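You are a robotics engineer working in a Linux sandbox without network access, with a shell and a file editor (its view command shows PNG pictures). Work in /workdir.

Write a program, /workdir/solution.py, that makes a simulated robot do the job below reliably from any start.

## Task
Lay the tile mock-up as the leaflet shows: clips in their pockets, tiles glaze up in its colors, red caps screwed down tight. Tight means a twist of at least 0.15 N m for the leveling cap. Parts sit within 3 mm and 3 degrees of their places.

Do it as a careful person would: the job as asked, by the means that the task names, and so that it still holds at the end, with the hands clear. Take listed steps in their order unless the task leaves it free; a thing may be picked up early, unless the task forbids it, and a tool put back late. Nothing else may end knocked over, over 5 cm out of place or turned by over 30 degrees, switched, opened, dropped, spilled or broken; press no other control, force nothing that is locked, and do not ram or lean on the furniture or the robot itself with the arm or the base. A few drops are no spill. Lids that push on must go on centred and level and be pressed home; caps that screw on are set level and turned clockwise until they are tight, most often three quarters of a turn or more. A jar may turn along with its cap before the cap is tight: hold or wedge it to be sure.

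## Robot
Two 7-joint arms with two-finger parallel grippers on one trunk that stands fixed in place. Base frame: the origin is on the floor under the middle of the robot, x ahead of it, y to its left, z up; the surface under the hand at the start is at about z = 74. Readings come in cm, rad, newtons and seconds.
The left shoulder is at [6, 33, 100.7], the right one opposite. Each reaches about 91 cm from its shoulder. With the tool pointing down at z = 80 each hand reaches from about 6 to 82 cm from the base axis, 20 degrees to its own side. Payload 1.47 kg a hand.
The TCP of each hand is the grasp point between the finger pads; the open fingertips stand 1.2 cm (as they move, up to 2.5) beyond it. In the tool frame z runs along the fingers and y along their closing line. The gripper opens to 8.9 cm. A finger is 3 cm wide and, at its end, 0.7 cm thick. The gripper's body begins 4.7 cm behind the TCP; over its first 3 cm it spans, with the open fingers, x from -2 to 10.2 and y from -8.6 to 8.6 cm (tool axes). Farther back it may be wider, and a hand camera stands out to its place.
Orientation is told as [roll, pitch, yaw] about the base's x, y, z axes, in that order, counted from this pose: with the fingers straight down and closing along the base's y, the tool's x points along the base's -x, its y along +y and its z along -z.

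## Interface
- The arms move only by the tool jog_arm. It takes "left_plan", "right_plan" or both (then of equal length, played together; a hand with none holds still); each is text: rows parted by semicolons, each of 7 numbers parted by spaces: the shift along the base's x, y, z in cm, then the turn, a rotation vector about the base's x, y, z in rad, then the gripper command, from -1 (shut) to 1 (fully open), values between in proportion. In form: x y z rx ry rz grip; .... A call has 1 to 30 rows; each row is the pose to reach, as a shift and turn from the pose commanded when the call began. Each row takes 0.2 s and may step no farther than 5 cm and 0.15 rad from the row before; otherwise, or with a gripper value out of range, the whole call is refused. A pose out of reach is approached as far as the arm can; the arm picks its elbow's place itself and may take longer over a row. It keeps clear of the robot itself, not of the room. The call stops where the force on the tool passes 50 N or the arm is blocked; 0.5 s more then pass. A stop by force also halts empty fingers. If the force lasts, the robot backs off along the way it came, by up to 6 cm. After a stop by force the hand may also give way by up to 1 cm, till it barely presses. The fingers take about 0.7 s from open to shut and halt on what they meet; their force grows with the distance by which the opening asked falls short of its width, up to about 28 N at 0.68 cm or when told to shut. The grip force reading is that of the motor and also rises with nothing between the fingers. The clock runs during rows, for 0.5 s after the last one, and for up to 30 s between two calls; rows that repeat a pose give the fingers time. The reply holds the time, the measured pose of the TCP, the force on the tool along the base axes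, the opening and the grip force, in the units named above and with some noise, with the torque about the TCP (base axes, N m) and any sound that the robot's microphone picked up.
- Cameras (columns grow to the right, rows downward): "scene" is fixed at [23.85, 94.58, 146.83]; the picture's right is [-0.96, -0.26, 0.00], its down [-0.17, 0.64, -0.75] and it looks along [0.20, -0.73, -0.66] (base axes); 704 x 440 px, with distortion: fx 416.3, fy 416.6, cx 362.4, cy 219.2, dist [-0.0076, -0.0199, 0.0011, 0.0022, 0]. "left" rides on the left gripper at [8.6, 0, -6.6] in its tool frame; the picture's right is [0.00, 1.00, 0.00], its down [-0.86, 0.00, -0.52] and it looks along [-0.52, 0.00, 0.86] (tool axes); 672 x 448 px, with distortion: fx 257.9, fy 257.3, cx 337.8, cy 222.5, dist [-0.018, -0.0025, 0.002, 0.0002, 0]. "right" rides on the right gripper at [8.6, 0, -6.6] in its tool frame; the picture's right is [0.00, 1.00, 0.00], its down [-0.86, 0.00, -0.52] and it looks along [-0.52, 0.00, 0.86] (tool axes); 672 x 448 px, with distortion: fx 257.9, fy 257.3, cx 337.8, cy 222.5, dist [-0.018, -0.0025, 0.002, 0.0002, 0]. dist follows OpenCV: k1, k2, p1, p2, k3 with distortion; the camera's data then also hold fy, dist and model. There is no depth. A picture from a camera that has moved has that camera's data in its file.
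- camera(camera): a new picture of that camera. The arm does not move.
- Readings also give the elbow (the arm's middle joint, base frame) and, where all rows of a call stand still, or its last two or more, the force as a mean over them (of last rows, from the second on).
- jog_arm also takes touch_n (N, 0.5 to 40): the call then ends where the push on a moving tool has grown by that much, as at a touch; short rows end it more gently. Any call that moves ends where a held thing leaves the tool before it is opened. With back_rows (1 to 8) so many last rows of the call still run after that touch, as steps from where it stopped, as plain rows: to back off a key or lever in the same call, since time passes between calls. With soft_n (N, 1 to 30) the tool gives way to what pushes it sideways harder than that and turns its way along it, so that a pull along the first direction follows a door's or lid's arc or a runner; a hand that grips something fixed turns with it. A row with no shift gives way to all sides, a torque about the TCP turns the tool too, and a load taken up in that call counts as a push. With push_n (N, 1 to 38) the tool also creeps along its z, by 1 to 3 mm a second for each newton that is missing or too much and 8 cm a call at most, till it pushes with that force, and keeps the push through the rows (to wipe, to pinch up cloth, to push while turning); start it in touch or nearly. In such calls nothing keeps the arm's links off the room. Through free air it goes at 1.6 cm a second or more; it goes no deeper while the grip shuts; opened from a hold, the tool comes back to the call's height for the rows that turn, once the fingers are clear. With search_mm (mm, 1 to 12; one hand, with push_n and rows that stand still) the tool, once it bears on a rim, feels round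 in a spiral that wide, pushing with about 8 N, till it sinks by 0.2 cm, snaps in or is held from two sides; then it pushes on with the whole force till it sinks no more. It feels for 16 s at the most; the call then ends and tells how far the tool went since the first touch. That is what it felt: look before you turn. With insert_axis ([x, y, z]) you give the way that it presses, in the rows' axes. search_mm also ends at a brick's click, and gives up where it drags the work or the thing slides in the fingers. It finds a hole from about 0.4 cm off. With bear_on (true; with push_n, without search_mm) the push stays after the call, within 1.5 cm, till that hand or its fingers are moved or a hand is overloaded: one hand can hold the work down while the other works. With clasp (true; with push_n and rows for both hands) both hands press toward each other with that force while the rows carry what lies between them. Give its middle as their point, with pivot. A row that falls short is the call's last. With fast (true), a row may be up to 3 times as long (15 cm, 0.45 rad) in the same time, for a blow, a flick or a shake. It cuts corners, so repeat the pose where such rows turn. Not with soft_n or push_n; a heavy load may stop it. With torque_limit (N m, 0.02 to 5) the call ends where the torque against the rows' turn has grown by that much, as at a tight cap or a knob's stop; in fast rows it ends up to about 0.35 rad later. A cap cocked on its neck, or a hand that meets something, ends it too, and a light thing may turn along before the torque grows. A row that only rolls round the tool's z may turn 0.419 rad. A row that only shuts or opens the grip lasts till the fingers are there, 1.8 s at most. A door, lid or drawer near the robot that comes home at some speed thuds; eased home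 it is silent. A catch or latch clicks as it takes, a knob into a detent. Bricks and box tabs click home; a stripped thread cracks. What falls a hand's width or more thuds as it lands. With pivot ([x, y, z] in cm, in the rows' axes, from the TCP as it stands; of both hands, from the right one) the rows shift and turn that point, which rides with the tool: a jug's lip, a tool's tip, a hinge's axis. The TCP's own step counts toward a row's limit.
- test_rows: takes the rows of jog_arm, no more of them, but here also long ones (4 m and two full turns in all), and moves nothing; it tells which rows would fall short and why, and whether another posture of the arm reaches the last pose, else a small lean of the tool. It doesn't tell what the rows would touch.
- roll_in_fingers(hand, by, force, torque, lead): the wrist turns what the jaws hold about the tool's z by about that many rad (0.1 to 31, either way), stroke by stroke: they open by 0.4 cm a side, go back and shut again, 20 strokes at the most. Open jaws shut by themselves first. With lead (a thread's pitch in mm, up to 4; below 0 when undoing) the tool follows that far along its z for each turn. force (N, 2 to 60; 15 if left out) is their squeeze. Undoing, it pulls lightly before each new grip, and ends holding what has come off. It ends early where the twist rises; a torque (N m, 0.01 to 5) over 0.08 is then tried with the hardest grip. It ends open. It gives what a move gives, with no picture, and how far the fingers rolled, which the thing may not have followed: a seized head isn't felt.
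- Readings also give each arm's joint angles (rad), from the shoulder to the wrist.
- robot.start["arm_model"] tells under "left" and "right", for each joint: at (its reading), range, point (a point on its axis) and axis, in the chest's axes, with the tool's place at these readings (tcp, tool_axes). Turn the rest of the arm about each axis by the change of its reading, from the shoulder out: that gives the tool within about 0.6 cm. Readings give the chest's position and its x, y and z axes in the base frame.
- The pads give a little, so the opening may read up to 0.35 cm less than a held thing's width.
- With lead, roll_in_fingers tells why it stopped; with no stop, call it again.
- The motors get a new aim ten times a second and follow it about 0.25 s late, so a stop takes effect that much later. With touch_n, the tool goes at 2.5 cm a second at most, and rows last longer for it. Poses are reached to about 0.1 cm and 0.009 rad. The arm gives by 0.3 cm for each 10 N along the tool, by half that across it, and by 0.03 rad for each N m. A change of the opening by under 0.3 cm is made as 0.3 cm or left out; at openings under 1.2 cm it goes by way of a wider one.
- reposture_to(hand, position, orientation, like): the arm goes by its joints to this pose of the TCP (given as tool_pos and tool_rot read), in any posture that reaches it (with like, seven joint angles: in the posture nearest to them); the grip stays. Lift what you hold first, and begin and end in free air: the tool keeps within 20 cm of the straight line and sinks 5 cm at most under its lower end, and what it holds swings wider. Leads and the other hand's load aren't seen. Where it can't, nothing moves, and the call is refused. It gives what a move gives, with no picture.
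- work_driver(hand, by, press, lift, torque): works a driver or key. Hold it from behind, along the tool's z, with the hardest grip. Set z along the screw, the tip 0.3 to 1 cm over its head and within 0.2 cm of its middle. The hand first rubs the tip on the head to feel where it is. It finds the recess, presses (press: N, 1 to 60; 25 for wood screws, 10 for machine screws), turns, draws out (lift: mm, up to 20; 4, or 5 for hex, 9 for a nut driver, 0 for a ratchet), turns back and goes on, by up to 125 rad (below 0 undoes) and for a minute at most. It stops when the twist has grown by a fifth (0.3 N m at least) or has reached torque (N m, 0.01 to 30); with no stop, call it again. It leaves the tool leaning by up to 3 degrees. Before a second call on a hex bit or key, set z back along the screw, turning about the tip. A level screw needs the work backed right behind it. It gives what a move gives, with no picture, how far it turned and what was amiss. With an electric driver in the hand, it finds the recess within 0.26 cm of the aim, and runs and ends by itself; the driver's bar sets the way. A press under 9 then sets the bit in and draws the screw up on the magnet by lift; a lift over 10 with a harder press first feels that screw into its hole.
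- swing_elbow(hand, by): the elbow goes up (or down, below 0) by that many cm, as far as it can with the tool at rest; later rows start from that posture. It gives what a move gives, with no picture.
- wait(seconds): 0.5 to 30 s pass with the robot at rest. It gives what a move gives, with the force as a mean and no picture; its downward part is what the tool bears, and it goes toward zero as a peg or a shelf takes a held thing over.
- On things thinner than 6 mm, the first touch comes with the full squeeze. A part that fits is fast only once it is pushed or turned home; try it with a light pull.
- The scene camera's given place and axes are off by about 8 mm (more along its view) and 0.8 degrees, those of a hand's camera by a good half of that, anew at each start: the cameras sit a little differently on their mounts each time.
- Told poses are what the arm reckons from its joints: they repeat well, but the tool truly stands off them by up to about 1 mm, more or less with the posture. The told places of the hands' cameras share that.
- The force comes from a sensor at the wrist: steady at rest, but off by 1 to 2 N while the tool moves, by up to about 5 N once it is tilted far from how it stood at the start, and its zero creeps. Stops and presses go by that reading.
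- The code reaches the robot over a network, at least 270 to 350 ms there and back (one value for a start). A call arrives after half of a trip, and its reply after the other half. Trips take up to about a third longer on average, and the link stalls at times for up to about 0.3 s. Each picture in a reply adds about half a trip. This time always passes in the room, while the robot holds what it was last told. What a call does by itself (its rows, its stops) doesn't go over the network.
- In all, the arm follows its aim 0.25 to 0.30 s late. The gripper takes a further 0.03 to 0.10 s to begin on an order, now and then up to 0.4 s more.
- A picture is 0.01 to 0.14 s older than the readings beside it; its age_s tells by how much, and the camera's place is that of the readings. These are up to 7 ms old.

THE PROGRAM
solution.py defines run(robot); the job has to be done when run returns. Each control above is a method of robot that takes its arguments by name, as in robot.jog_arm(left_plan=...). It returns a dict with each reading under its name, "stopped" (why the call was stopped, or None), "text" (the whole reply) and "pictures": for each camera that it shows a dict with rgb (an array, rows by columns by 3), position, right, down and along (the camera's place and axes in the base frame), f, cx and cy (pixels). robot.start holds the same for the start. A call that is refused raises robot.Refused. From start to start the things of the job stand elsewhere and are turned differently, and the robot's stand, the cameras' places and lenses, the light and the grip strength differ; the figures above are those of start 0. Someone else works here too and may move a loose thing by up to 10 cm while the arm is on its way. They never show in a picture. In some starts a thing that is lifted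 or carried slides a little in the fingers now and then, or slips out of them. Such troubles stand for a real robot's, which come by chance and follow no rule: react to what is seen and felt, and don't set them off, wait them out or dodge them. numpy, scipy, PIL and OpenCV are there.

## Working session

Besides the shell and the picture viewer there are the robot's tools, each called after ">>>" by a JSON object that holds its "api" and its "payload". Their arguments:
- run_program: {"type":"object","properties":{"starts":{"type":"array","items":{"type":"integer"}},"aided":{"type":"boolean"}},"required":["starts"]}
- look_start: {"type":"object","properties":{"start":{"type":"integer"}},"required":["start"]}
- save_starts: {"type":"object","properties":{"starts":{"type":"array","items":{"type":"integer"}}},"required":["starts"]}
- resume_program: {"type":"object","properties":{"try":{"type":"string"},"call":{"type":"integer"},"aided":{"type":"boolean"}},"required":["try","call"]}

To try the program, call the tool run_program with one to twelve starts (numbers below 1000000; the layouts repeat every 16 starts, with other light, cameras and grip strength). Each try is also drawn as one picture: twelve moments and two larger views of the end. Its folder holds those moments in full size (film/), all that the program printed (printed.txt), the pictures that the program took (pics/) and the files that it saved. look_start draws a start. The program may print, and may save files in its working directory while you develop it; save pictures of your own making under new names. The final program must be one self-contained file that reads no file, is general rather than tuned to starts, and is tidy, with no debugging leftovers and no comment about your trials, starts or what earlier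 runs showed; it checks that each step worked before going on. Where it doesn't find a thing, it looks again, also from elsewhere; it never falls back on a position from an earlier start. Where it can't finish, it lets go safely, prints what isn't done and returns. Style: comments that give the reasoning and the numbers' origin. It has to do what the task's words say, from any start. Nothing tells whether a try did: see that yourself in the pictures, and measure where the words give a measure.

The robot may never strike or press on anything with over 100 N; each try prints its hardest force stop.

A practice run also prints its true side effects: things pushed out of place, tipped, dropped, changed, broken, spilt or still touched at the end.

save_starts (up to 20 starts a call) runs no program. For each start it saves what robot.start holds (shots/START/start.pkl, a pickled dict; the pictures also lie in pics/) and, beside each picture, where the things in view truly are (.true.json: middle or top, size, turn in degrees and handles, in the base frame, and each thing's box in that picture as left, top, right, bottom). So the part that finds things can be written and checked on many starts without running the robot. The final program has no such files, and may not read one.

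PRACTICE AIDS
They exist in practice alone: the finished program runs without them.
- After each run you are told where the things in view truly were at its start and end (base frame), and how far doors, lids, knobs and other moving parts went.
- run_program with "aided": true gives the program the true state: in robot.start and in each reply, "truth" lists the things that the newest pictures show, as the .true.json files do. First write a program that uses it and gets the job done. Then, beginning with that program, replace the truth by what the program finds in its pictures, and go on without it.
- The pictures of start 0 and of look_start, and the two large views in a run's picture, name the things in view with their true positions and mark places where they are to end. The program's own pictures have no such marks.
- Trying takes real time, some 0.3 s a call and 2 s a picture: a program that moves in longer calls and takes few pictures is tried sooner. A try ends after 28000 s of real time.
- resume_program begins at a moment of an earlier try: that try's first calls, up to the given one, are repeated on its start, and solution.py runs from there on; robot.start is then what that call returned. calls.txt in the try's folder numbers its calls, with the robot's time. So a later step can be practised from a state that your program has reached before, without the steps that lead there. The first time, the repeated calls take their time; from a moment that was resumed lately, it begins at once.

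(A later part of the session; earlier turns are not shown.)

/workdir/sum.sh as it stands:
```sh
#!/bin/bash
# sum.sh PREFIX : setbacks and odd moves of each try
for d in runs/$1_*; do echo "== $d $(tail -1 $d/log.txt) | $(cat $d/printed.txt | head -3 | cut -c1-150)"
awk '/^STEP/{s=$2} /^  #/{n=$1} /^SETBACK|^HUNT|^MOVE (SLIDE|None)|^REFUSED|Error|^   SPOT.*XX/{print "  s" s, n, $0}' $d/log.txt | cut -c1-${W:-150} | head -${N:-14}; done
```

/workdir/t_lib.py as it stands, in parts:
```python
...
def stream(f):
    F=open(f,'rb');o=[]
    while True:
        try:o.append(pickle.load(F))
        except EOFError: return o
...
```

>>> {"api": "run_program", "payload": {"starts": [18,19,20,22,7,24,25,26,27,28,29,31], "aided": true}}

```text
start 18: the program ran to its end; ended at 1122 s after 434 calls; force stops 0; side effects: none; picture: runs/025_start18/film.png
truly, at the start (base frame, cm): mock-up board middle [51.2, 8.6, 74.9], turned -92.0 degrees; half tile middle [58.6, -29.5, 74.5], turned 90.0 degrees; wall tile middle [52.6, 47.4, 74.5], turned -82.0 degrees; half tile middle [38.3, -42.3, 74.5], turned -166.0 degrees; wall tile middle [60.4, 33.0, 74.5], turned 0.0 degrees; wall tile middle [39.5, 42.8, 74.5], turned 2.0 degrees; half tile middle [54.1, -42.3, 74.5], turned -5.0 degrees; wall tile middle [42.2, 33.7, 74.5], turned 14.0 degrees; half tile middle [72.6, -18.4, 74.5], turned 156.0 degrees; wall tile middle [67.7, 44.2, 74.5], turned -176.0 degrees; wall tile middle [40.5, 55.6, 74.5], turned -77.0 degrees; leveling clip middle [47.0, -18.8, 75.9], turned 149.0 degrees; leveling clip middle [57.0, -17.9, 75.9], turned 123.0 degrees; leveling clip middle [32.6, -15.1, 75.9], turned -160.0 degrees; leveling clip middle [69.4, -43.0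, 75.9], turned 16.0 degrees; leveling cap middle [32.9, -6.8, 75.3], turned 26.0 degrees
truly, at the end (base frame, cm): mock-up board middle [60.5, 8.8, 74.9], turned -91.0 degrees; half tile middle [69.5, 20.2, 75.9], turned -91.0 degrees; wall tile middle [52.7, 1.3, 75.9], turned 89.0 degrees; half tile middle [69.1, -3.0, 75.9], turned -91.0 degrees; wall tile middle [69.4, 8.7, 75.9], turned -91.0 degrees; wall tile middle [53.1, 16.8, 75.9], turned -91.0 degrees; half tile middle [58.7, 20.5, 75.9], turned 89.0 degrees; wall tile middle [63.6, 1.0, 75.9], turned -91.0 degrees; half tile middle [58.1, -2.7, 75.9], turned -91.0 degrees; wall tile middle [58.2, 9.0, 75.9], turned 89.0 degrees; wall tile middle [64.0, 16.5, 75.9], turned 89.0 degrees; leveling clip middle [66.6, 12.5, 77.0], turned 87.0 degrees; leveling clip middle [55.8, 20.5, 77.0], turned 87.0 degrees; leveling clip middle [66.3, -2.9, 77.0], turned -93.0 degrees; leveling clip middle [55.5, 5.0, 77.0], turned 87.0 degrees; leveling cap middle [55.8, 20.5, 77.7], turned 98.0 degrees
The mock-up is laid: 4 clips, 10 tiles, 4 caps tight.

start 19: the program ran to its end; ended at 997 s after 372 calls; force stops 0; side effects: none; picture: runs/025_start19/film.png
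truly, at the start (base frame, cm): mock-up board middle [47.4, 15.0, 74.9], turned -90.0 degrees; half tile middle [67.2, -10.4, 74.5], turned 120.0 degrees; wall tile middle [59.6, 59.8, 74.5], turned 44.0 degrees; half tile middle [41.8, -22.0, 74.5], turned -134.0 degrees; wall tile middle [59.1, 39.1, 74.5], turned -5.0 degrees; wall tile middle [39.1, 48.9, 74.5], turned 4.0 degrees; half tile middle [64.2, -35.9, 74.5], turned -160.0 degrees; wall tile middle [38.2, 39.6, 74.5], turned 12.0 degrees; half tile middle [84.5, -14.9, 74.5], turned -30.0 degrees; wall tile middle [66.3, 47.5, 74.5], turned 2.0 degrees; wall tile middle [43.0, 63.7, 74.5], turned -14.0 degrees; leveling clip middle [43.4, -13.3, 75.9], turned -82.0 degrees; leveling clip middle [52.5, -20.4, 75.9], turned 37.0 degrees; leveling clip middle [57.6, -12.4, 75.9], turned 63.0 degrees; leveling clip middle [65.1, 5.5, 75.9], turned -69.0 degrees; leveling cap middle [34.4, -31.9, 75.3], turned -147.0 degrees
truly, at the end (base frame, cm): mock-up board middle [47.4, 15.0, 74.9], turned -90.0 degrees; half tile middle [56.3, 26.6, 75.9], turned 90.0 degrees; wall tile middle [56.3, 15.0, 75.9], turned -90.0 degrees; half tile middle [56.3, 3.5, 75.9], turned -90.0 degrees; wall tile middle [50.7, 22.7, 75.9], turned -90.0 degrees; wall tile middle [50.8, 7.3, 75.9], turned -89.0 degrees; half tile middle [45.4, 26.7, 75.9], turned -90.0 degrees; wall tile middle [45.3, 15.0, 75.9], turned -89.0 degrees; half tile middle [45.2, 3.5, 75.9], turned -90.0 degrees; wall tile middle [39.8, 22.8, 75.9], turned -90.0 degrees; wall tile middle [39.8, 7.2, 75.9], turned -89.0 degrees; leveling clip middle [53.5, 3.4, 77.0], turned -92.0 degrees; leveling clip middle [42.5, 26.6, 77.0], turned 88.0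 degrees; leveling clip middle [42.4, 11.1, 77.0], turned 89.0 degrees; leveling clip middle [53.5, 18.9, 77.0], turned -92.0 degrees; leveling cap middle [53.5, 3.4, 77.7], turned -76.0 degrees
The mock-up is laid: 4 clips, 10 tiles, 4 caps tight.

start 20: the program ran to its end; ended at 1082 s after 419 calls; force stops 0; side effects: none; picture: runs/025_start20/film.png
truly, at the start (base frame, cm): mock-up board middle [51.5, 4.5, 74.9], turned 83.0 degrees; half tile middle [55.1, -30.3, 74.5], turned -60.0 degrees; wall tile middle [58.3, 58.4, 74.5], turned -37.0 degrees; half tile middle [46.1, -20.8, 74.5], turned 9.0 degrees; wall tile middle [57.2, 28.3, 74.5], turned 0.0 degrees; wall tile middle [40.4, 39.6, 74.5], turned -2.0 degrees; half tile middle [65.0, -40.3, 74.5], turned 69.0 degrees; wall tile middle [40.1, 30.6, 74.5], turned -16.0 degrees; half tile middle [56.0, -19.5, 74.5], turned 3.0 degrees; wall tile middle [64.9, 42.9, 74.5], turned -42.0 degrees; wall tile middle [39.6, 56.3, 74.5], turned -115.0 degrees; leveling clip middle [37.0, -21.4, 75.9], turned 137.0 degrees; leveling clip middle [65.3, -29.2, 75.9], turned 148.0 degrees; leveling clip middle [74.9, -13.7, 75.9], turned -66.0 degrees; leveling clip middle [34.7, -30.2, 75.9], turned 80.0 degrees; leveling cap middle [31.8, 9.4, 75.3], turned -160.0 degrees
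truly, at the end (base frame, cm): mock-up board middle [51.5, 4.5, 74.9], turned 83.0 degrees; half tile middle [41.3, -6.0, 75.9], turned -97.0 degrees; wall tile middle [59.9, 11.2, 75.9], turned -96.0 degrees; half tile middle [44.0, 17.1, 75.9], turned 84.0 degrees; wall tile middle [42.6, 5.4, 75.9], turned -97.0 degrees; wall tile middle [58.2, -4.1, 75.9], turned -96.0 degrees; half tile middle [52.3, -7.4, 75.9], turned 84.0 degrees; wall tile middle [49.1, 12.5, 75.9], turned -97.0 degrees; half tile middle [54.9, 15.7, 75.9], turned -96.0 degrees; wall tile middle [53.7, 4.1, 75.9], turned -96.0 degrees; wall tile middle [47.3, -2.9, 75.9], turned 84.0 degrees; leveling clip middle [45.0, 1.3, 77.0], turned 82.0 degrees; leveling clip middle [46.7, 16.7, 77.0], turned -98.0 degrees; leveling clip middle [56.8, 7.8, 77.0], turned 82.0 degrees; leveling clip middle [55.0, -7.6, 77.0], turned -98.0 degrees; leveling cap middle [56.8, 7.8, 77.7], turned -94.0 degrees
The mock-up is laid: 4 clips, 10 tiles, 4 caps tight.

start 22: the program ran to its end; ended at 1001 s after 379 calls; force stops 0; side effects: none; picture: runs/025_start22/film.png
truly, at the start (base frame, cm): mock-up board middle [59.3, 14.7, 74.9], turned -88.0 degrees; half tile middle [47.7, -14.3, 74.5], turned 16.0 degrees; wall tile middle [62.9, 61.2, 74.5], turned -100.0 degrees; half tile middle [82.9, -18.0, 74.5], turned 97.0 degrees; wall tile middle [66.5, 41.4, 74.5], turned -1.0 degrees; wall tile middle [49.5, 47.4, 74.5], turned 12.0 degrees; half tile middle [61.9, -36.1, 74.5], turned 149.0 degrees; wall tile middle [49.6, 37.7, 74.5], turned -4.0 degrees; half tile middle [69.7, -13.4, 74.5], turned -152.0 degrees; wall tile middle [76.5, 55.8, 74.5], turned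 -133.0 degrees; wall tile middle [49.0, 58.9, 74.5], turned 21.0 degrees; leveling clip middle [58.0, -9.3, 75.9], turned 32.0 degrees; leveling clip middle [76.1, -21.9, 75.9], turned 144.0 degrees; leveling clip middle [49.8, -24.2, 75.9], turned 25.0 degrees; leveling clip middle [46.3, -7.3, 75.9], turned -177.0 degrees; leveling cap middle [42.3, -30.1, 75.3], turned -12.0 degrees
truly, at the end (base frame, cm): mock-up board middle [59.3, 14.7, 74.9], turned -88.0 degrees; half tile middle [67.8, 26.6, 75.9], turned 92.0 degrees; wall tile middle [52.0, 6.8, 75.9], turned 92.0 degrees; half tile middle [68.6, 3.4, 75.9], turned 92.0 degrees; wall tile middle [68.2, 15.1, 75.9], turned -88.0 degrees; wall tile middle [57.1, 14.7, 75.9], turned -88.0 degrees; half tile middle [56.8, 26.3, 75.9], turned 92.0 degrees; wall tile middle [62.9, 7.0, 75.9], turned -88.0 degrees; half tile middle [57.6, 3.0, 75.9], turned -88.0 degrees; wall tile middle [51.5, 22.2, 75.9], turned 92.0 degrees; wall tile middle [62.3, 22.6, 75.9], turned -88.0 degrees; leveling clip middle [54.1, 26.2, 77.0], turned -90.0 degrees; leveling clip middle [54.5, 10.7, 77.0], turned -90.0 degrees; leveling clip middle [65.8, 3.3, 77.0], turned 90.0 degrees; leveling clip middle [65.3, 18.8, 77.0], turned 90.0 degrees; leveling cap middle [54.5, 10.7, 77.7], turned 64.0 degrees
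The mock-up is laid: 4 clips, 10 tiles, 4 caps tight.

start 7: the program ran to its end; ended at 994 s after 386 calls; force stops 0; side effects: none; picture: runs/025_start7/film.png
truly, at the start (base frame, cm): mock-up board middle [42.4, 0.0, 74.9], turned -90.0 degrees; half tile middle [70.7, -22.8, 74.5], turned 87.0 degrees; wall tile middle [54.2, 46.7, 74.5], turned 129.0 degrees; half tile middle [41.0, -24.1, 74.5], turned -82.0 degrees; wall tile middle [53.9, 25.7, 74.5], turned 1.0 degrees; wall tile middle [33.9, 32.9, 74.5], turned 1.0 degrees; half tile middle [60.1, -29.1, 74.5], turned 174.0 degrees; wall tile middle [33.0, 23.2, 74.5], turned 0.0 degrees; half tile middle [61.9, 10.8, 74.5], turned 167.0 degrees; wall tile middle [57.6, 34.4, 74.5], turned 0.0 degrees; wall tile middle [29.2, 46.5, 74.5], turned -94.0 degrees; leveling clip middle [41.8, -49.1, 75.9], turned 114.0 degrees; leveling clip middle [30.5, -35.7, 75.9], turned 2.0 degrees; leveling clip middle [52.5, -21.2, 75.9], turned 61.0 degrees; leveling clip middle [46.6, -42.4, 75.9], turned 27.0 degrees; leveling cap middle [25.1, -16.9, 75.3], turned 170.0 degrees
truly, at the end (base frame, cm): mock-up board middle [42.4, 0.0, 74.9], turned -90.0 degrees; half tile middle [51.3, 11.6, 75.9], turned 90.0 degrees; wall tile middle [34.8, -7.8, 75.9], turned 91.0 degrees; half tile middle [51.3, -11.6, 75.9], turned -89.0 degrees; wall tile middle [51.2, 0.1, 75.9], turned -90.0 degrees; wall tile middle [34.8, 7.8, 75.9], turned -89.0 degrees; half tile middle [40.3, 11.6, 75.9], turned 90.0 degrees; wall tile middle [45.7, -7.8, 75.9], turned -90.0 degrees; half tile middle [40.2, -11.6, 75.9], turned -91.0 degrees; wall tile middle [40.2, 0.1, 75.9], turned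 -90.0 degrees; wall tile middle [45.7, 7.8, 75.9], turned 90.0 degrees; leveling clip middle [37.5, -3.9, 77.0], turned -92.0 degrees; leveling clip middle [48.5, -11.6, 77.0], turned 88.0 degrees; leveling clip middle [37.5, 11.6, 77.0], turned 89.0 degrees; leveling clip middle [48.5, 3.9, 77.0], turned 88.0 degrees; leveling cap middle [37.5, 11.6, 77.7], turned -140.0 degrees
solution.py:1013: RuntimeWarning: invalid value encountered in scalar divide
  score[i] / size[i]) for i in leaders(middles, score, 12, 2)]
solution.py:1035: RuntimeWarning: invalid value encountered in scalar divide
  return Part(self.kind, fit.pose, float(ramp(total[0] / size[0], -0.2, 0.4)) * fit.share)
The mock-up is laid: 4 clips, 10 tiles, 4 caps tight.

start 24: the program ran to its end; ended at 1040 s after 377 calls; force stops 0; side effects: none; picture: runs/025_start24/film.png
truly, at the start (base frame, cm): mock-up board middle [43.2, 6.0, 74.9], turned -90.0 degrees; half tile middle [61.2, -18.6, 74.5], turned -53.0 degrees; wall tile middle [62.2, 57.3, 74.5], turned -172.0 degrees; half tile middle [33.1, -19.0, 74.5], turned 82.0 degrees; wall tile middle [60.7, 29.3, 74.5], turned 8.0 degrees; wall tile middle [39.3, 35.6, 74.5], turned -1.0 degrees; half tile middle [43.9, -44.1, 74.5], turned -108.0 degrees; wall tile middle [41.6, 28.1, 74.5], turned 6.0 degrees; half tile middle [41.1, -29.3, 74.5], turned 74.0 degrees; wall tile middle [60.0, 39.7, 74.5], turned -14.0 degrees; wall tile middle [41.7, 52.1, 74.5], turned 50.0 degrees; leveling clip middle [56.1, -26.8, 75.9], turned -12.0 degrees; leveling clip middle [66.4, -9.0, 75.9], turned 136.0 degrees; leveling clip middle [71.5, -46.0, 75.9], turned 64.0 degrees; leveling clip middle [71.6, -31.8,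 75.9], turned 122.0 degrees; leveling cap middle [33.7, -37.7, 75.3], turned -89.0 degrees
truly, at the end (base frame, cm): mock-up board middle [43.1, 6.0, 74.9], turned -90.0 degrees; half tile middle [41.1, -5.7, 75.9], turned -90.0 degrees; wall tile middle [46.5, 13.8, 75.9], turned 90.0 degrees; half tile middle [41.0, 17.5, 75.9], turned 90.0 degrees; wall tile middle [52.0, 6.0, 75.9], turned -90.0 degrees; wall tile middle [46.5, -1.8, 75.9], turned -89.0 degrees; half tile middle [52.0, -5.7, 75.9], turned -89.0 degrees; wall tile middle [40.9, 6.0, 75.9], turned -90.0 degrees; half tile middle [52.0, 17.5, 75.9], turned 90.0 degrees; wall tile middle [35.5, 13.8, 75.9], turned -89.0 degrees; wall tile middle [35.5, -1.8, 75.9], turned -89.0 degrees; leveling clip middle [49.3, 9.9, 77.0], turned 88.0 degrees; leveling clip middle [38.3, 2.1, 77.0], turned 88.0 degrees; leveling clip middle [38.3, 17.5, 77.0], turned -90.0 degrees; leveling cap middle [38.3, 17.5, 77.7], turned 12.0 degrees; leveling cap middle [49.2, -5.6, 77.7], turned -43.0 degrees
The mock-up is laid: 4 clips, 10 tiles, 4 caps tight.

start 25: the program ran to its end; ended at 963 s after 363 calls; force stops 0; side effects: none; picture: runs/025_start25/film.png
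truly, at the start (base frame, cm): mock-up board middle [57.2, 0.2, 74.9], turned -92.0 degrees; half tile middle [51.9, -36.9, 74.5], turned -30.0 degrees; wall tile middle [84.3, 46.8, 74.5], turned 176.0 degrees; half tile middle [54.6, -46.2, 74.5], turned -12.0 degrees; wall tile middle [70.5, 24.4, 74.5], turned -4.0 degrees; wall tile middle [52.4, 35.1, 74.5], turned -27.0 degrees; half tile middle [58.0, -23.8, 74.5], turned 179.0 degrees; wall tile middle [51.9, 24.1, 74.5], turned 5.0 degrees; half tile middle [68.8, -23.7, 74.5], turned -27.0 degrees; wall tile middle [78.6, 35.0, 74.5], turned -166.0 degrees; wall tile middle [61.7, 50.8, 74.5], turned -120.0 degrees; leveling clip middle [63.7, -51.1, 75.9], turned 109.0 degrees; leveling clip middle [72.5, -49.0, 75.9], turned 50.0 degrees; leveling clip middle [86.8, -36.0, 75.9], turned 124.0 degrees; leveling clip middle [70.7, -38.6, 75.9], turned 110.0 degrees; leveling cap middle [42.5, -37.9, 75.3], turned -176.0 degrees
truly, at the end (base frame, cm): mock-up board middle [57.1, 0.0, 74.9], turned -92.0 degrees; half tile middle [66.4, 11.3, 75.9], turned -92.0 degrees; wall tile middle [49.2, -7.5, 75.9], turned 89.0 degrees; half tile middle [65.5, -12.0, 75.9], turned 88.0 degrees; wall tile middle [66.0, -0.3, 75.9], turned -92.0 degrees; wall tile middle [49.8, 8.0, 75.9], turned -92.0 degrees; half tile middle [55.4, 11.7, 75.9], turned 88.0 degrees; wall tile middle [60.1, -7.9, 75.9], turned -92.0 degrees; half tile middle [54.5, -11.6, 75.9], turned -92.0 degrees; wall tile middle [54.9, 0.1, 75.9], turned 88.0 degrees; wall tile middle [60.6, 7.6, 75.9], turned 88.0 degrees; leveling clip middle [52.0, -3.8, 77.0], turned 87.0 degrees; leveling clip middle [62.8, -11.9, 77.0], turned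 -94.0 degrees; leveling cap middle [62.8, -11.9, 77.7], turned -105.0 degrees; leveling cap middle [52.6, 11.7, 77.7], turned -128.0 degrees; leveling cap middle [63.3, 3.6, 77.7], turned 51.0 degrees
The mock-up is laid: 4 clips, 10 tiles, 4 caps tight.

start 26: the program ran to its end; ended at 977 s after 364 calls; force stops 0; side effects: none; picture: runs/025_start26/film.png
truly, at the start (base frame, cm): mock-up board middle [55.2, 15.0, 74.9], turned -99.0 degrees; half tile middle [77.8, -14.8, 74.5], turned 98.0 degrees; wall tile middle [62.6, 61.7, 74.5], turned 35.0 degrees; half tile middle [50.4, -10.5, 74.5], turned 83.0 degrees; wall tile middle [59.7, 39.9, 74.5], turned 3.0 degrees; wall tile middle [45.1, 47.6, 74.5], turned -3.0 degrees; half tile middle [68.4, -21.4, 74.5], turned 56.0 degrees; wall tile middle [42.7, 39.6, 74.5], turned 175.0 degrees; half tile middle [62.5, -10.8, 74.5], turned 158.0 degrees; wall tile middle [64.0, 49.4, 74.5], turned -14.0 degrees; wall tile middle [48.1, 62.6, 74.5], turned -100.0 degrees; leveling clip middle [56.7, -21.5, 75.9], turned -164.0 degrees; leveling clip middle [63.1, -32.2, 75.9], turned -161.0 degrees; leveling clip middle [50.9, -23.2, 75.9], turned 144.0 degrees; leveling clip middle [44.9, -20.8, 75.9], turned 41.0 degrees; leveling cap middle [40.3, -14.0, 75.3], turned 79.0 degrees
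truly, at the end (base frame, cm): mock-up board middle [55.2, 15.0, 74.9], turned -99.0 degrees; half tile middle [51.2, 3.8, 75.9], turned 81.0 degrees; wall tile middle [46.5, 8.5, 75.9], turned -98.0 degrees; half tile middle [55.0, 26.7, 75.9], turned 82.0 degrees; wall tile middle [64.0, 13.7, 75.9], turned -98.0 degrees; wall tile middle [48.9, 23.8, 75.9], turned -98.0 degrees; half tile middle [62.2, 2.1, 75.9], turned 82.0 degrees; wall tile middle [57.3, 6.8, 75.9], turned 82.0 degrees; half tile middle [65.8, 25.0, 75.9], turned -99.0 degrees; wall tile middle [53.1, 15.4, 75.9], turned -99.0 degrees; wall tile middle [59.7, 22.0, 75.9], turned 81.0 degrees; leveling clip middle [59.5, 2.5, 77.0], turned -100.0 degrees; leveling clip middle [49.8, 11.9, 77.0], turned -101.0 degrees; leveling clip middle [52.2, 27.2, 77.0], turned -101.0 degrees; leveling clip middle [61.8, 17.8, 77.0], turned 80.0 degrees; leveling cap middle [59.5, 2.5, 77.7], turned 124.0 degrees
The mock-up is laid: 4 clips, 10 tiles, 4 caps tight.

start 27: the program ran to its end; ended at 543 s after 321 calls; force stops 0; side effects: tm cap1 is still touched; picture: runs/025_start27/film.png
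truly, at the start (base frame, cm): mock-up board middle [43.9, 18.2, 74.9], turned -88.0 degrees; half tile middle [77.6, -10.3, 74.5], turned 14.0 degrees; wall tile middle [78.5, 57.2, 74.5], turned -44.0 degrees; half tile middle [67.1, 13.9, 74.5], turned 131.0 degrees; wall tile middle [56.9, 41.9, 74.5], turned 6.0 degrees; wall tile middle [41.2, 53.2, 74.5], turned -1.0 degrees; half tile middle [60.3, -12.6, 74.5], turned 3.0 degrees; wall tile middle [37.6, 41.1, 74.5], turned 5.0 degrees; half tile middle [63.6, -0.8, 74.5], turned 74.0 degrees; wall tile middle [55.9, 58.0, 74.5], turned 108.0 degrees; wall tile middle [39.2, 63.8, 74.5], turned 155.0 degrees; leveling clip middle [47.6, -16.7, 75.9], turned -94.0 degrees; leveling clip middle [43.5, -26.8, 75.9], turned -80.0 degrees; leveling clip middle [35.4, -23.3, 75.9], turned 2.0 degrees; leveling clip middle [61.6, -29.7, 75.9], turned -32.0 degrees; leveling cap middle [29.5, -4.4, 75.3], turned -150.0 degrees
truly, at the end (base frame, cm): mock-up board middle [43.9, 18.2, 74.9], turned -88.0 degrees; half tile middle [42.2, 6.5, 75.9], turned 92.0 degrees; wall tile middle [36.5, 10.2, 75.9], turned -88.0 degrees; half tile middle [53.1, 6.9, 75.9], turned 92.0 degrees; wall tile middle [52.7, 18.5, 75.9], turned -88.0 degrees; wall tile middle [41.7, 18.1, 75.9], turned -87.0 degrees; half tile middle [41.3, 29.7, 75.9], turned 93.0 degrees; wall tile middle [47.5, 10.5, 75.9], turned -87.0 degrees; half tile middle [52.3, 30.1, 75.9], turned 92.0 degrees; wall tile middle [36.0, 25.7, 75.9], turned -88.0 degrees; wall tile middle [46.9, 26.1, 75.9], turned 92.0 degrees; leveling clip middle [49.8, 22.3, 76.9], turned -88.0 degrees; leveling clip middle [39.1, 14.1, 76.9], turned 92.0 degrees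; leveling clip middle [50.4, 6.8, 76.9], turned 92.0 degrees; leveling clip middle [38.6, 29.6, 76.9], turned 92.0 degrees; leveling cap middle [29.5, -4.4, 75.3], turned -150.0 degrees
Stopped: refused: it found no way there; nothing moved. Not in place: cap, cap, cap, cap.
The left arm can't withdraw: refused: it found no way there; nothing moved.

start 28: the program ran to its end; ended at 1340 s after 512 calls; force stops 0; side effects: none; picture: runs/025_start28/film.png
truly, at the start (base frame, cm): mock-up board middle [59.3, 1.9, 74.9], turned 91.0 degrees; half tile middle [65.5, -36.4, 74.5], turned -49.0 degrees; wall tile middle [60.8, 46.9, 74.5], turned 78.0 degrees; half tile middle [47.7, -45.7, 74.5], turned 109.0 degrees; wall tile middle [50.6, 25.2, 74.5], turned 4.0 degrees; wall tile middle [42.3, 32.9, 74.5], turned -1.0 degrees; half tile middle [47.9, -24.3, 74.5], turned 72.0 degrees; wall tile middle [38.3, 6.6, 74.5], turned -79.0 degrees; half tile middle [77.9, -41.0, 74.5], turned -45.0 degrees; wall tile middle [69.4, 26.1, 74.5], turned 10.0 degrees; wall tile middle [43.9, 50.6, 74.5], turned -73.0 degrees; leveling clip middle [65.6, -50.9, 75.9], turned 82.0 degrees; leveling clip middle [71.3, -26.9, 75.9], turned -148.0 degrees; leveling clip middle [41.1, -33.0, 75.9], turned 112.0 degrees; leveling clip middle [79.6, -29.3, 75.9], turned -19.0 degrees; leveling cap middle [39.4, -6.0, 75.3], turned -35.0 degrees
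truly, at the end (base frame, cm): mock-up board middle [59.3, 1.9, 74.9], turned 91.0 degrees; half tile middle [50.6, -9.8, 75.9], turned -89.0 degrees; wall tile middle [66.8, 9.8, 75.9], turned -89.0 degrees; half tile middle [50.2, 13.4, 75.9], turned 91.0 degrees; wall tile middle [50.5, 1.7, 75.9], turned -89.0 degrees; wall tile middle [67.1, -5.8, 75.9], turned 91.0 degrees; half tile middle [61.7, -9.7, 75.9], turned 91.0 degrees; wall tile middle [55.8, 9.5, 75.9], turned -88.0 degrees; half tile middle [61.2, 13.6, 75.9], turned -88.0 degrees; wall tile middle [61.4, 1.9, 75.9], turned -89.0 degrees; wall tile middle [56.0, -6.0, 75.9], turned 91.0 degrees; leveling clip middle [53.0, 13.4, 77.0], turned -91.0 degrees; leveling clip middle [53.3, -2.1, 77.0], turned -91.0 degrees; leveling clip middle [64.1, 5.9, 77.0], turned 89.0 degrees; leveling cap middle [53.0, 13.4, 77.7], turned 16.0 degrees; leveling cap middle [64.1, 5.9, 77.7], turned -80.0 degrees
The mock-up is laid: 4 clips, 10 tiles, 4 caps tight.

start 29: the program ran to its end; ended at 152 s after 84 calls; force stops 0; side effects: tm clip1 is still touched; picture: runs/025_start29/film.png
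truly, at the start (base frame, cm): mock-up board middle [55.1, 9.5, 74.9], turned -87.0 degrees; half tile middle [89.4, -22.5, 74.5], turned -56.0 degrees; wall tile middle [80.3, 50.2, 74.5], turned -79.0 degrees; half tile middle [49.1, -28.7, 74.5], turned -153.0 degrees; wall tile middle [67.1, 35.9, 74.5], turned -18.0 degrees; wall tile middle [49.8, 42.8, 74.5], turned 4.0 degrees; half tile middle [74.3, -17.5, 74.5], turned -31.0 degrees; wall tile middle [47.4, 32.1, 74.5], turned -1.0 degrees; half tile middle [62.8, -15.5, 74.5], turned 152.0 degrees; wall tile middle [77.7, 6.6, 74.5], turned 80.0 degrees; wall tile middle [53.7, 58.1, 74.5], turned 41.0 degrees; leveling clip middle [62.9, -29.2, 75.9], turned 169.0 degrees; leveling clip middle [77.7, -41.5, 75.9], turned -175.0 degrees; leveling clip middle [49.8, -36.5, 75.9], turned 59.0 degrees; leveling clip middle [77.2, -9.2, 75.9], turned 163.0 degrees; leveling cap middle [49.4, -18.6, 75.3], turned 44.0 degrees
truly, at the end (base frame, cm): mock-up board middle [55.1, 9.5, 74.9], turned -87.0 degrees; half tile middle [89.4, -22.5, 74.5], turned -56.0 degrees; wall tile middle [80.3, 50.2, 74.5], turned -79.0 degrees; half tile middle [49.1, -28.7, 74.5], turned -153.0 degrees; wall tile middle [67.1, 35.9, 74.5], turned -18.0 degrees; wall tile middle [49.8, 42.8, 74.5], turned 4.0 degrees; half tile middle [74.3, -17.5, 74.5], turned -31.0 degrees; wall tile middle [47.4, 32.1, 74.5], turned -1.0 degrees; half tile middle [62.8, -15.5, 74.5], turned 152.0 degrees; wall tile middle [77.7, 6.6, 74.5], turned 80.0 degrees; wall tile middle [53.7, 58.1, 74.5], turned 41.0 degrees; leveling clip middle [62.9, -29.2, 75.9], turned 169.0 degrees; leveling clip middle [35.8, -42.0, 95.6], turned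 175.0 degrees; leveling clip middle [49.8, -36.5, 75.9], turned 59.0 degrees; leveling clip middle [77.2, -9.2, 75.9], turned 163.0 degrees; leveling cap middle [49.4, -18.6, 75.3], turned 44.0 degrees
Stopped: refused: it found no way there; nothing moved. Not in place: clip, clip, clip, clip, yellow tile, orange tile, white tile, white tile, teal tile, orange tile, yellow tile, teal tile, teal tile, white tile, cap, cap, cap, cap.
The right arm can't withdraw: refused: it found no way there; nothing moved.

start 31: the program ran to its end; ended at 989 s after 375 calls; force stops 0; side effects: none; picture: runs/025_start31/film.png
truly, at the start (base frame, cm): mock-up board middle [42.4, 10.0, 74.9], turned -90.0 degrees; half tile middle [33.5, -42.3, 74.5], turned -128.0 degrees; wall tile middle [52.9, 55.4, 74.5], turned 42.0 degrees; half tile middle [47.2, -12.5, 74.5], turned -3.0 degrees; wall tile middle [51.4, 34.7, 74.5], turned 170.0 degrees; wall tile middle [33.9, 41.2, 74.5], turned -163.0 degrees; half tile middle [47.3, -21.8, 74.5], turned 158.0 degrees; wall tile middle [32.5, 31.3, 74.5], turned -2.0 degrees; half tile middle [53.2, -32.5, 74.5], turned -113.0 degrees; wall tile middle [56.2, 44.3, 74.5], turned -1.0 degrees; wall tile middle [32.2, 61.8, 74.5], turned 53.0 degrees; leveling clip middle [59.0, -22.6, 75.9], turned 141.0 degrees; leveling clip middle [34.3, -15.5, 75.9], turned -23.0 degrees; leveling clip middle [59.8, -7.3, 75.9], turned 12.0 degrees; leveling clip middle [39.1, -21.4, 75.9], turned -165.0 degrees; leveling cap middle [23.5, -14.4, 75.3], turned 116.0 degrees
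truly, at the end (base frame, cm): mock-up board middle [42.3, 9.7, 74.9], turned -90.0 degrees; half tile middle [51.0, 21.4, 75.9], turned -90.0 degrees; wall tile middle [34.8, 1.9, 75.9], turned -89.0 degrees; half tile middle [40.2, 21.4, 75.9], turned 91.0 degrees; wall tile middle [45.6, 17.5, 75.9], turned 91.0 degrees; wall tile middle [45.7, 2.0, 75.9], turned 91.0 degrees; half tile middle [51.2, -1.8, 75.9], turned 91.0 degrees; wall tile middle [34.7, 17.4, 75.9], turned -89.0 degrees; half tile middle [40.1, -1.8, 75.9], turned -89.0 degrees; wall tile middle [40.1, 9.8, 75.9], turned -89.0 degrees; wall tile middle [51.2, 9.8, 75.9], turned -89.0 degrees; leveling clip middle [48.4, 13.7, 77.0], turned -91.0 degrees; leveling clip middle [37.5, 5.8, 77.0], turned 88.0 degrees; leveling clip middle [37.4, 21.3, 77.0], turned -92.0 degrees; leveling cap middle [37.5, 5.8, 77.7], turned 165.0 degrees; leveling cap middle [48.4, 13.7, 77.7], turned 92.0 degrees
The mock-up is laid: 4 clips, 10 tiles, 4 caps tight.
```

```bash
cd /workdir
W=170 N=9 ./sum.sh 025
```

```text
== runs/025_start18 END call 434 cpu 59 | The mock-up is laid: 4 clips, 10 tiles, 4 caps tight.
  s3 #145 HUNT yellow False
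  s4 #153 SETBACK Astray a yellow tile slipped out of the fingers in take rise move follow check_load
  s4 #159 HUNT yellow ye(72.33 -19.08 74.03 y-30.4 t0.0) s1.00;
  s10 #273 SETBACK Astray a yellow tile slipped out of the fingers in take rise move follow check_load
  s10 #280 HUNT yellow ye(72.41 -19.03 74.03 y-30.0 t0.0) s0.97;
  s10 #280 HUNT teal False
  s17 #405 SETBACK Astray a cap slipped out of the fingers in aim_at go_over travel follow check_load
  s17 #411 HUNT cap ca(66.77 -16.36 74.03 y144.0 t0.0) s0.99;
== runs/025_start19 END call 372 cpu 55 | The mock-up is laid: 4 clips, 10 tiles, 4 caps tight.
  s10 #227 MOVE SLIDE right ye(84.44 -14.82 73.98 y150.2 t0.0) s0.78; spot[0. 0. 1.] shift[-4.  0.  0.]
== runs/025_start20 END call 419 cpu 71 | The mock-up is laid: 4 clips, 10 tiles, 4 caps tight.
  s2 #118 SETBACK Astray a clip isn't where it was in fetch take reach_round approach
  s2 #125 HUNT clip False
  s3 #157 SETBACK Astray a clip slipped out of the fingers in take rise move follow check_load
  s3 #163 HUNT clip cl(69.46 -9.92 74.03 y-149.5 t0.0) s1.00;
== runs/025_start22 END call 379 cpu 48 | The mock-up is laid: 4 clips, 10 tiles, 4 caps tight.
  s3 #113 HUNT orange False
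  s9 #203 SETBACK Short right arm falls short of [56.8 26.2 82.4] in set_tile aim_at go_over travel follow
== runs/025_start24 END call 377 cpu 57 | The mock-up is laid: 4 clips, 10 tiles, 4 caps tight.
  s3 #130 HUNT orange False
  s13 #278 SETBACK Astray a white tile slipped out of the fingers in aim_at go_over travel follow check_load
  s13 #284 HUNT white wh(36.72 14.14 76.43 y-49.9 t0.1) s0.98 STRAY;
== runs/025_start25 END call 363 cpu 44 | The mock-up is laid: 4 clips, 10 tiles, 4 caps tight.
  s #33 SETBACK Short left arm falls short of [ 65.5  -9.2 108.1] in set_up study_leaflet travel follow
== runs/025_start26 END call 364 cpu 52 | The mock-up is laid: 4 clips, 10 tiles, 4 caps tight.
  s4 #121 SETBACK Setback the left hand can't get at a yellow tile in fetch take reach_round approach
  s15 #303 SETBACK Astray a cap isn't where it was in fetch take reach_round approach
  s15 #309 HUNT cap False
== runs/025_start27 END call 292 cpu 41 | Stopped: refused: it found no way there; nothing moved. Not in place: cap, cap, cap, cap.
The left arm can't withdraw: refused: it found no way there; nothing moved.
  s3 #107 HUNT orange False
  s3 #107 HUNT cap False
  s10 #213 SETBACK Astray a yellow tile doesn't show in its place in carry set_tile inspect
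  s14 #292 REFUSED reposture_to {'hand': 'left', 'position': [35.99, 41.99, 97.9934675528308], 'like': [-0.2914567944778671, -0.56, 0, 2.5, 0, 1.2, -0.05401477656724385],
  s14 #292 SETBACK Setback refused: it found no way there; nothing moved in aim_at go_over travel park reposture call
  s14 #292 REFUSED reposture_to {'hand': 'left', 'position': [35.99, 41.99, 97.9934675528308], 'like': [-0.2914567944778671, -0.56, 0, 2.5, 0, 1.2, -0.05401477656724474],
  s14 #292 SETBACK Setback refused: it found no way there; nothing moved in aim_at go_over travel park reposture call
  s14 #292 REFUSED reposture_to {'hand': 'left', 'position': [35.99, 41.99, 97.9934675528308], 'like': [-0.2914567944778671, -0.56, 0, 2.5, 0, 1.2, -0.05401477656724474],
  s14 #292 SETBACK Setback refused: it found no way there; nothing moved in put_down go_over travel park reposture call
== runs/025_start28 END call 512 cpu 100 | The mock-up is laid: 4 clips, 10 tiles, 4 caps tight.
  s4 #167 SETBACK Setback the board isn't where it was in carry set_tile load_offset
  s5 #179 SETBACK Astray a orange tile isn't where it was in fetch take reach_round approach
  s5 #185 HUNT orange or(48.04 -24.14 74.31 y-107.4 t0.0) s0.84;
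  s7 #228 SETBACK Astray a white tile slipped out of the fingers in aim_at go_over travel follow check_load
  s7 #234 HUNT white wh(48.58 27.19 74.82 y22.5 t11.7) s0.96 STRAY;
  s8 #257 SETBACK Astray a teal tile slipped out of the fingers in aim_at go_over travel follow check_load
  s8 #264 HUNT teal te(44.20 7.62 75.02 y95.4 t16.5) s1.00 STRAY;
  s10 #301 SETBACK Astray a yellow tile slipped out of the fingers in take rise move follow check_load
  s10 #307 HUNT yellow ye(77.56 -41.52 74.31 y-55.0 t0.0) s0.75;
== runs/025_start29 END call 56 cpu 18 | Stopped: refused: it found no way there; nothing moved. Not in place: clip, clip, clip, clip, yellow tile, orange tile, white tile, white tile, teal t
The right arm can't withdraw: refused: it found no way there; nothing moved.
  s0 #56 REFUSED reposture_to {'hand': 'right', 'position': [35.99, -42.0, 97.97316052291997], 'like': [-0.2914567944778671, -0.56, 0, 2.5, 0, 1.2, -0.20644470749820076],
  s0 #56 SETBACK Setback refused: it found no way there; nothing moved in aim_at go_over travel park reposture call
  s0 #56 REFUSED reposture_to {'hand': 'right', 'position': [35.99, -42.0, 97.97316052291997], 'like': [-0.2914567944778671, -0.56, 0, 2.5, 0, 1.2, -0.20644470749820076],
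  s0 #56 SETBACK Setback refused: it found no way there; nothing moved in aim_at go_over travel park reposture call
  s0 #56 REFUSED reposture_to {'hand': 'right', 'position': [35.99, -42.0, 97.97316052291997], 'like': [-0.2914567944778671, -0.56, 0, 2.5, 0, 1.2, -0.20644470749820076],
  s0 #56 SETBACK Setback refused: it found no way there; nothing moved in put_down go_over travel park reposture call
  s0 #56 REFUSED reposture_to {'hand': 'right', 'position': [35.99, -42.0, 97.97316052291997], 'like': [-0.2914567944778671, -0.56, 0, 2.5, 0, 1.2, -0.20644470749820076],
  s0 #56 SETBACK Setback refused: it found no way there; nothing moved in put_down go_over travel park reposture call
  s0 #56 REFUSED reposture_to {'hand': 'right', 'position': [35.99, -42.0, 97.97316052291997], 'like': [-0.2914567944778671, -0.56, 0, 2.5, 0, 1.2, -0.20644470749820076],
== runs/025_start31 END call 375 cpu 47 | The mock-up is laid: 4 clips, 10 tiles, 4 caps tight.
== runs/025_start7 END call 386 cpu 51 | solution.py:1013: RuntimeWarning: invalid value encountered in scalar divide
  score[i] / size[i]) for i in leaders(middles, score, 12, 2)]
solution.py:1035: RuntimeWarning: invalid value encountered in scalar divide
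  s3 #127 HUNT orange False
  s3 #127 HUNT cap False
  s10 #229 SETBACK Astray a yellow tile slipped out of the fingers in take rise move follow check_load
  s10 #236 HUNT yellow ye(62.23 10.58 73.98 y4.0 t0.0) s0.99;
  s10 #236 HUNT teal False
  s10 #236 HUNT cap False
  s13 #304 HUNT cap False
```

```bash
cd /workdir; cat > t_j.py <<'EOF'
from t_lib import *
run,side,a,b=sys.argv[1],sys.argv[2],int(sys.argv[3]),int(sys.argv[4])
S=stream(f'runs/{run}/rec.pkl')
for n in range(a,min(b+1,len(S))):
    name,kw,r=S[n]
    if side+'_plan' in kw or kw.get('hand')==side: print(n,name[:4],r[side+'_tool_pos'],r[side+'_tool_rot'],r[side+'_joint angles'],r[side+'_elbow'],r['stopped'] or '')
EOF
python3 t_j.py 025_start29 right 36 56; python3 t_j.py 025_start27 left 272 292; python3 - <<'EOF'
from t_lib import *
S=stream('runs/025_start29/rec.pkl');print(S[0][2]['arm_model']['right']['range'],S[0][2]['arm_model']['left']['range'])
EOF
grep -c repo runs/025_*/log.txt | tr '\n' ' '
```

```text
36 jog_ [50.99, -33.08, 101.98] [0.004, 0.646, 3.138] [0.51, -0.543, -0.522, 2.592, -0.611, 0.435, 0.45] [-2.51, -40.8, 128.1] 
38 jog_ [35.97, -42.06, 98.03] [0.001, 0.001, 2.852] [0.431, -0.688, -0.595, 2.494, -0.384, 1.265, 0.36] [-6.59, -42.0, 126.11] 
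42 jog_ [38.95, -33.03, 95.99] [0.001, 0.201, -3.14] [0.553, -0.733, -0.497, 2.669, -0.431, 0.977, 0.349] [-6.51, -43.61, 125.6] 
44 jog_ [35.95, -42.06, 97.92] [0.002, 0.002, 2.848] [0.429, -0.688, -0.595, 2.498, -0.384, 1.262, 0.361] [-6.61, -41.99, 126.1] 
48 jog_ [50.1, -24.07, 99.95] [0.007, 0.002, -0.737] [1.553, -0.311, -1.229, 2.035, -0.307, 1.223, -1.958] [10.79, -40.41, 129.11] 
50 jog_ [77.28, -41.55, 82.75] [0.002, 0.246, -3.082] [2.621, -0.939, -2.539, 1.264, -0.567, 0.853, 0.089] [30.23, -43.41, 114.49] 
52 jog_ [77.29, -41.58, 78.3] [0.003, 0.246, -3.056] [2.623, -1.014, -2.55, 1.267, -0.611, 0.785, 0.08] [31.1, -43.9, 112.52] 
53 jog_ [77.29, -41.58, 78.31] [0.003, 0.246, -3.056] [2.623, -1.014, -2.55, 1.267, -0.611, 0.784, 0.08] [31.1, -43.9, 112.52] 
55 jog_ [77.3, -41.57, 84.34] [0.005, 0.249, -3.055] [2.611, -0.922, -2.519, 1.255, -0.56, 0.88, 0.054] [29.91, -43.49, 115.01] 
56 jog_ [35.95, -42.06, 97.91] [0.001, 0.005, 3.056] [2.145, 0.682, -2.56, 2.501, 0.374, 1.253, -0.559] [0.2, -18.78, 126.21] 
273 jog_ [36.13, 10.22, 82.49] [-0.002, -0.014, 1.606] [-1.04, 0.379, 1.669, 2.525, -0.585, 0.754, -0.447] [15.7, 39.31, 128.1] 
274 jog_ [36.1, 10.24, 79.2] [-0.002, -0.014, 1.606] [-0.806, 0.351, 1.403, 2.541, -0.625, 0.644, -0.424] [17.3, 37.29, 127.9] 
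275 jog_ [36.34, 10.26, 78.74] [0.0, -0.014, 1.606] [-0.759, 0.361, 1.347, 2.534, -0.642, 0.634, -0.415] [17.8, 37.21, 127.7] 
277 jog_ [36.34, 10.27, 78.74] [-0.002, -0.014, 1.606] [-0.759, 0.36, 1.349, 2.534, -0.642, 0.634, -0.415] [17.81, 37.1, 127.7] 
278 jog_ [36.43, 10.2, 82.16] [-0.003, -0.012, 1.605] [-1.014, 0.354, 1.634, 2.524, -0.565, 0.73, -0.468] [15.71, 38.61, 128.29] 
280 jog_ [44.39, 18.23, 86.93] [-0.002, 0.094, 0.969] [-1.236, 0.705, 1.66, 2.334, -0.728, 1.035, -1.285] [17.12, 48.9, 123.3] 
282 jog_ [44.34, 18.27, 86.95] [0.0, 0.093, 2.775] [-1.587, 0.279, 1.955, 2.478, -0.4, 0.716, 0.298] [10.78, 39.2, 129.41] 
284 jog_ [44.36, 18.22, 86.97] [0.002, 0.094, -1.712] [-1.723, 0.066, 2.135, 2.379, -0.199, 0.834, 1.981] [10.5, 32.79, 130.11] 
286 jog_ [50.6, -6.98, 82.19] [-0.002, -0.01, 2.351] [-2.018, -0.656, 2.655, 1.628, 0.356, 0.956, -0.278] [17.5, 14.6, 121.1] 
288 jog_ [50.48, -7.02, 77.44] [0.0, -0.009, 2.353] [-2.021, -0.738, 2.669, 1.648, 0.412, 0.866, -0.307] [18.18, 13.2, 119.2] 
289 jog_ [50.5, -7.03, 77.49] [0.0, -0.009, 2.353] [-2.019, -0.738, 2.669, 1.648, 0.412, 0.866, -0.307] [18.18, 13.2, 119.2] 
291 jog_ [50.5, -6.99, 83.56] [0.0, -0.009, 2.353] [-2.002, -0.635, 2.635, 1.625, 0.353, 0.981, -0.272] [17.11, 14.9, 121.51] 
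292 jog_ [35.89, 42.0, 97.94] [-0.002, -0.012, -2.908] [-2.55, 0.752, 2.433, 2.478, -0.476, 1.325, 0.396] [-6.31, 45.42, 124.82] 
[[-3.05433, 3.05433], [-2.02458, 2.05949], [-3.05433, 3.05433], [-0.05236, 3.15905], [-3.05433, 3.05433], [-1.65806, 3.10669], [-3.05433, 3.05433]] [[-3.05433, 3.05433], [-2.02458, 2.05949], [-3.05433, 3.05433], [-0.05236, 3.15905], [-3.05433, 3.05433], [-1.65806, 3.10669], [-3.05433, 3.05433]]
runs/025_start18/log.txt:3 runs/025_start19/log.txt:1 runs/025_start20/log.txt:2 runs/025_start22/log.txt:3 runs/025_start24/log.txt:3 runs/025_start25/log.txt:3 runs/025_start26/log.txt:2 runs/025_start27/log.txt:59 runs/025_start28/log.txt:3 runs/025_start29/log.txt:56 runs/025_start31/log.txt:3 runs/025_start7/log.txt:1 
```

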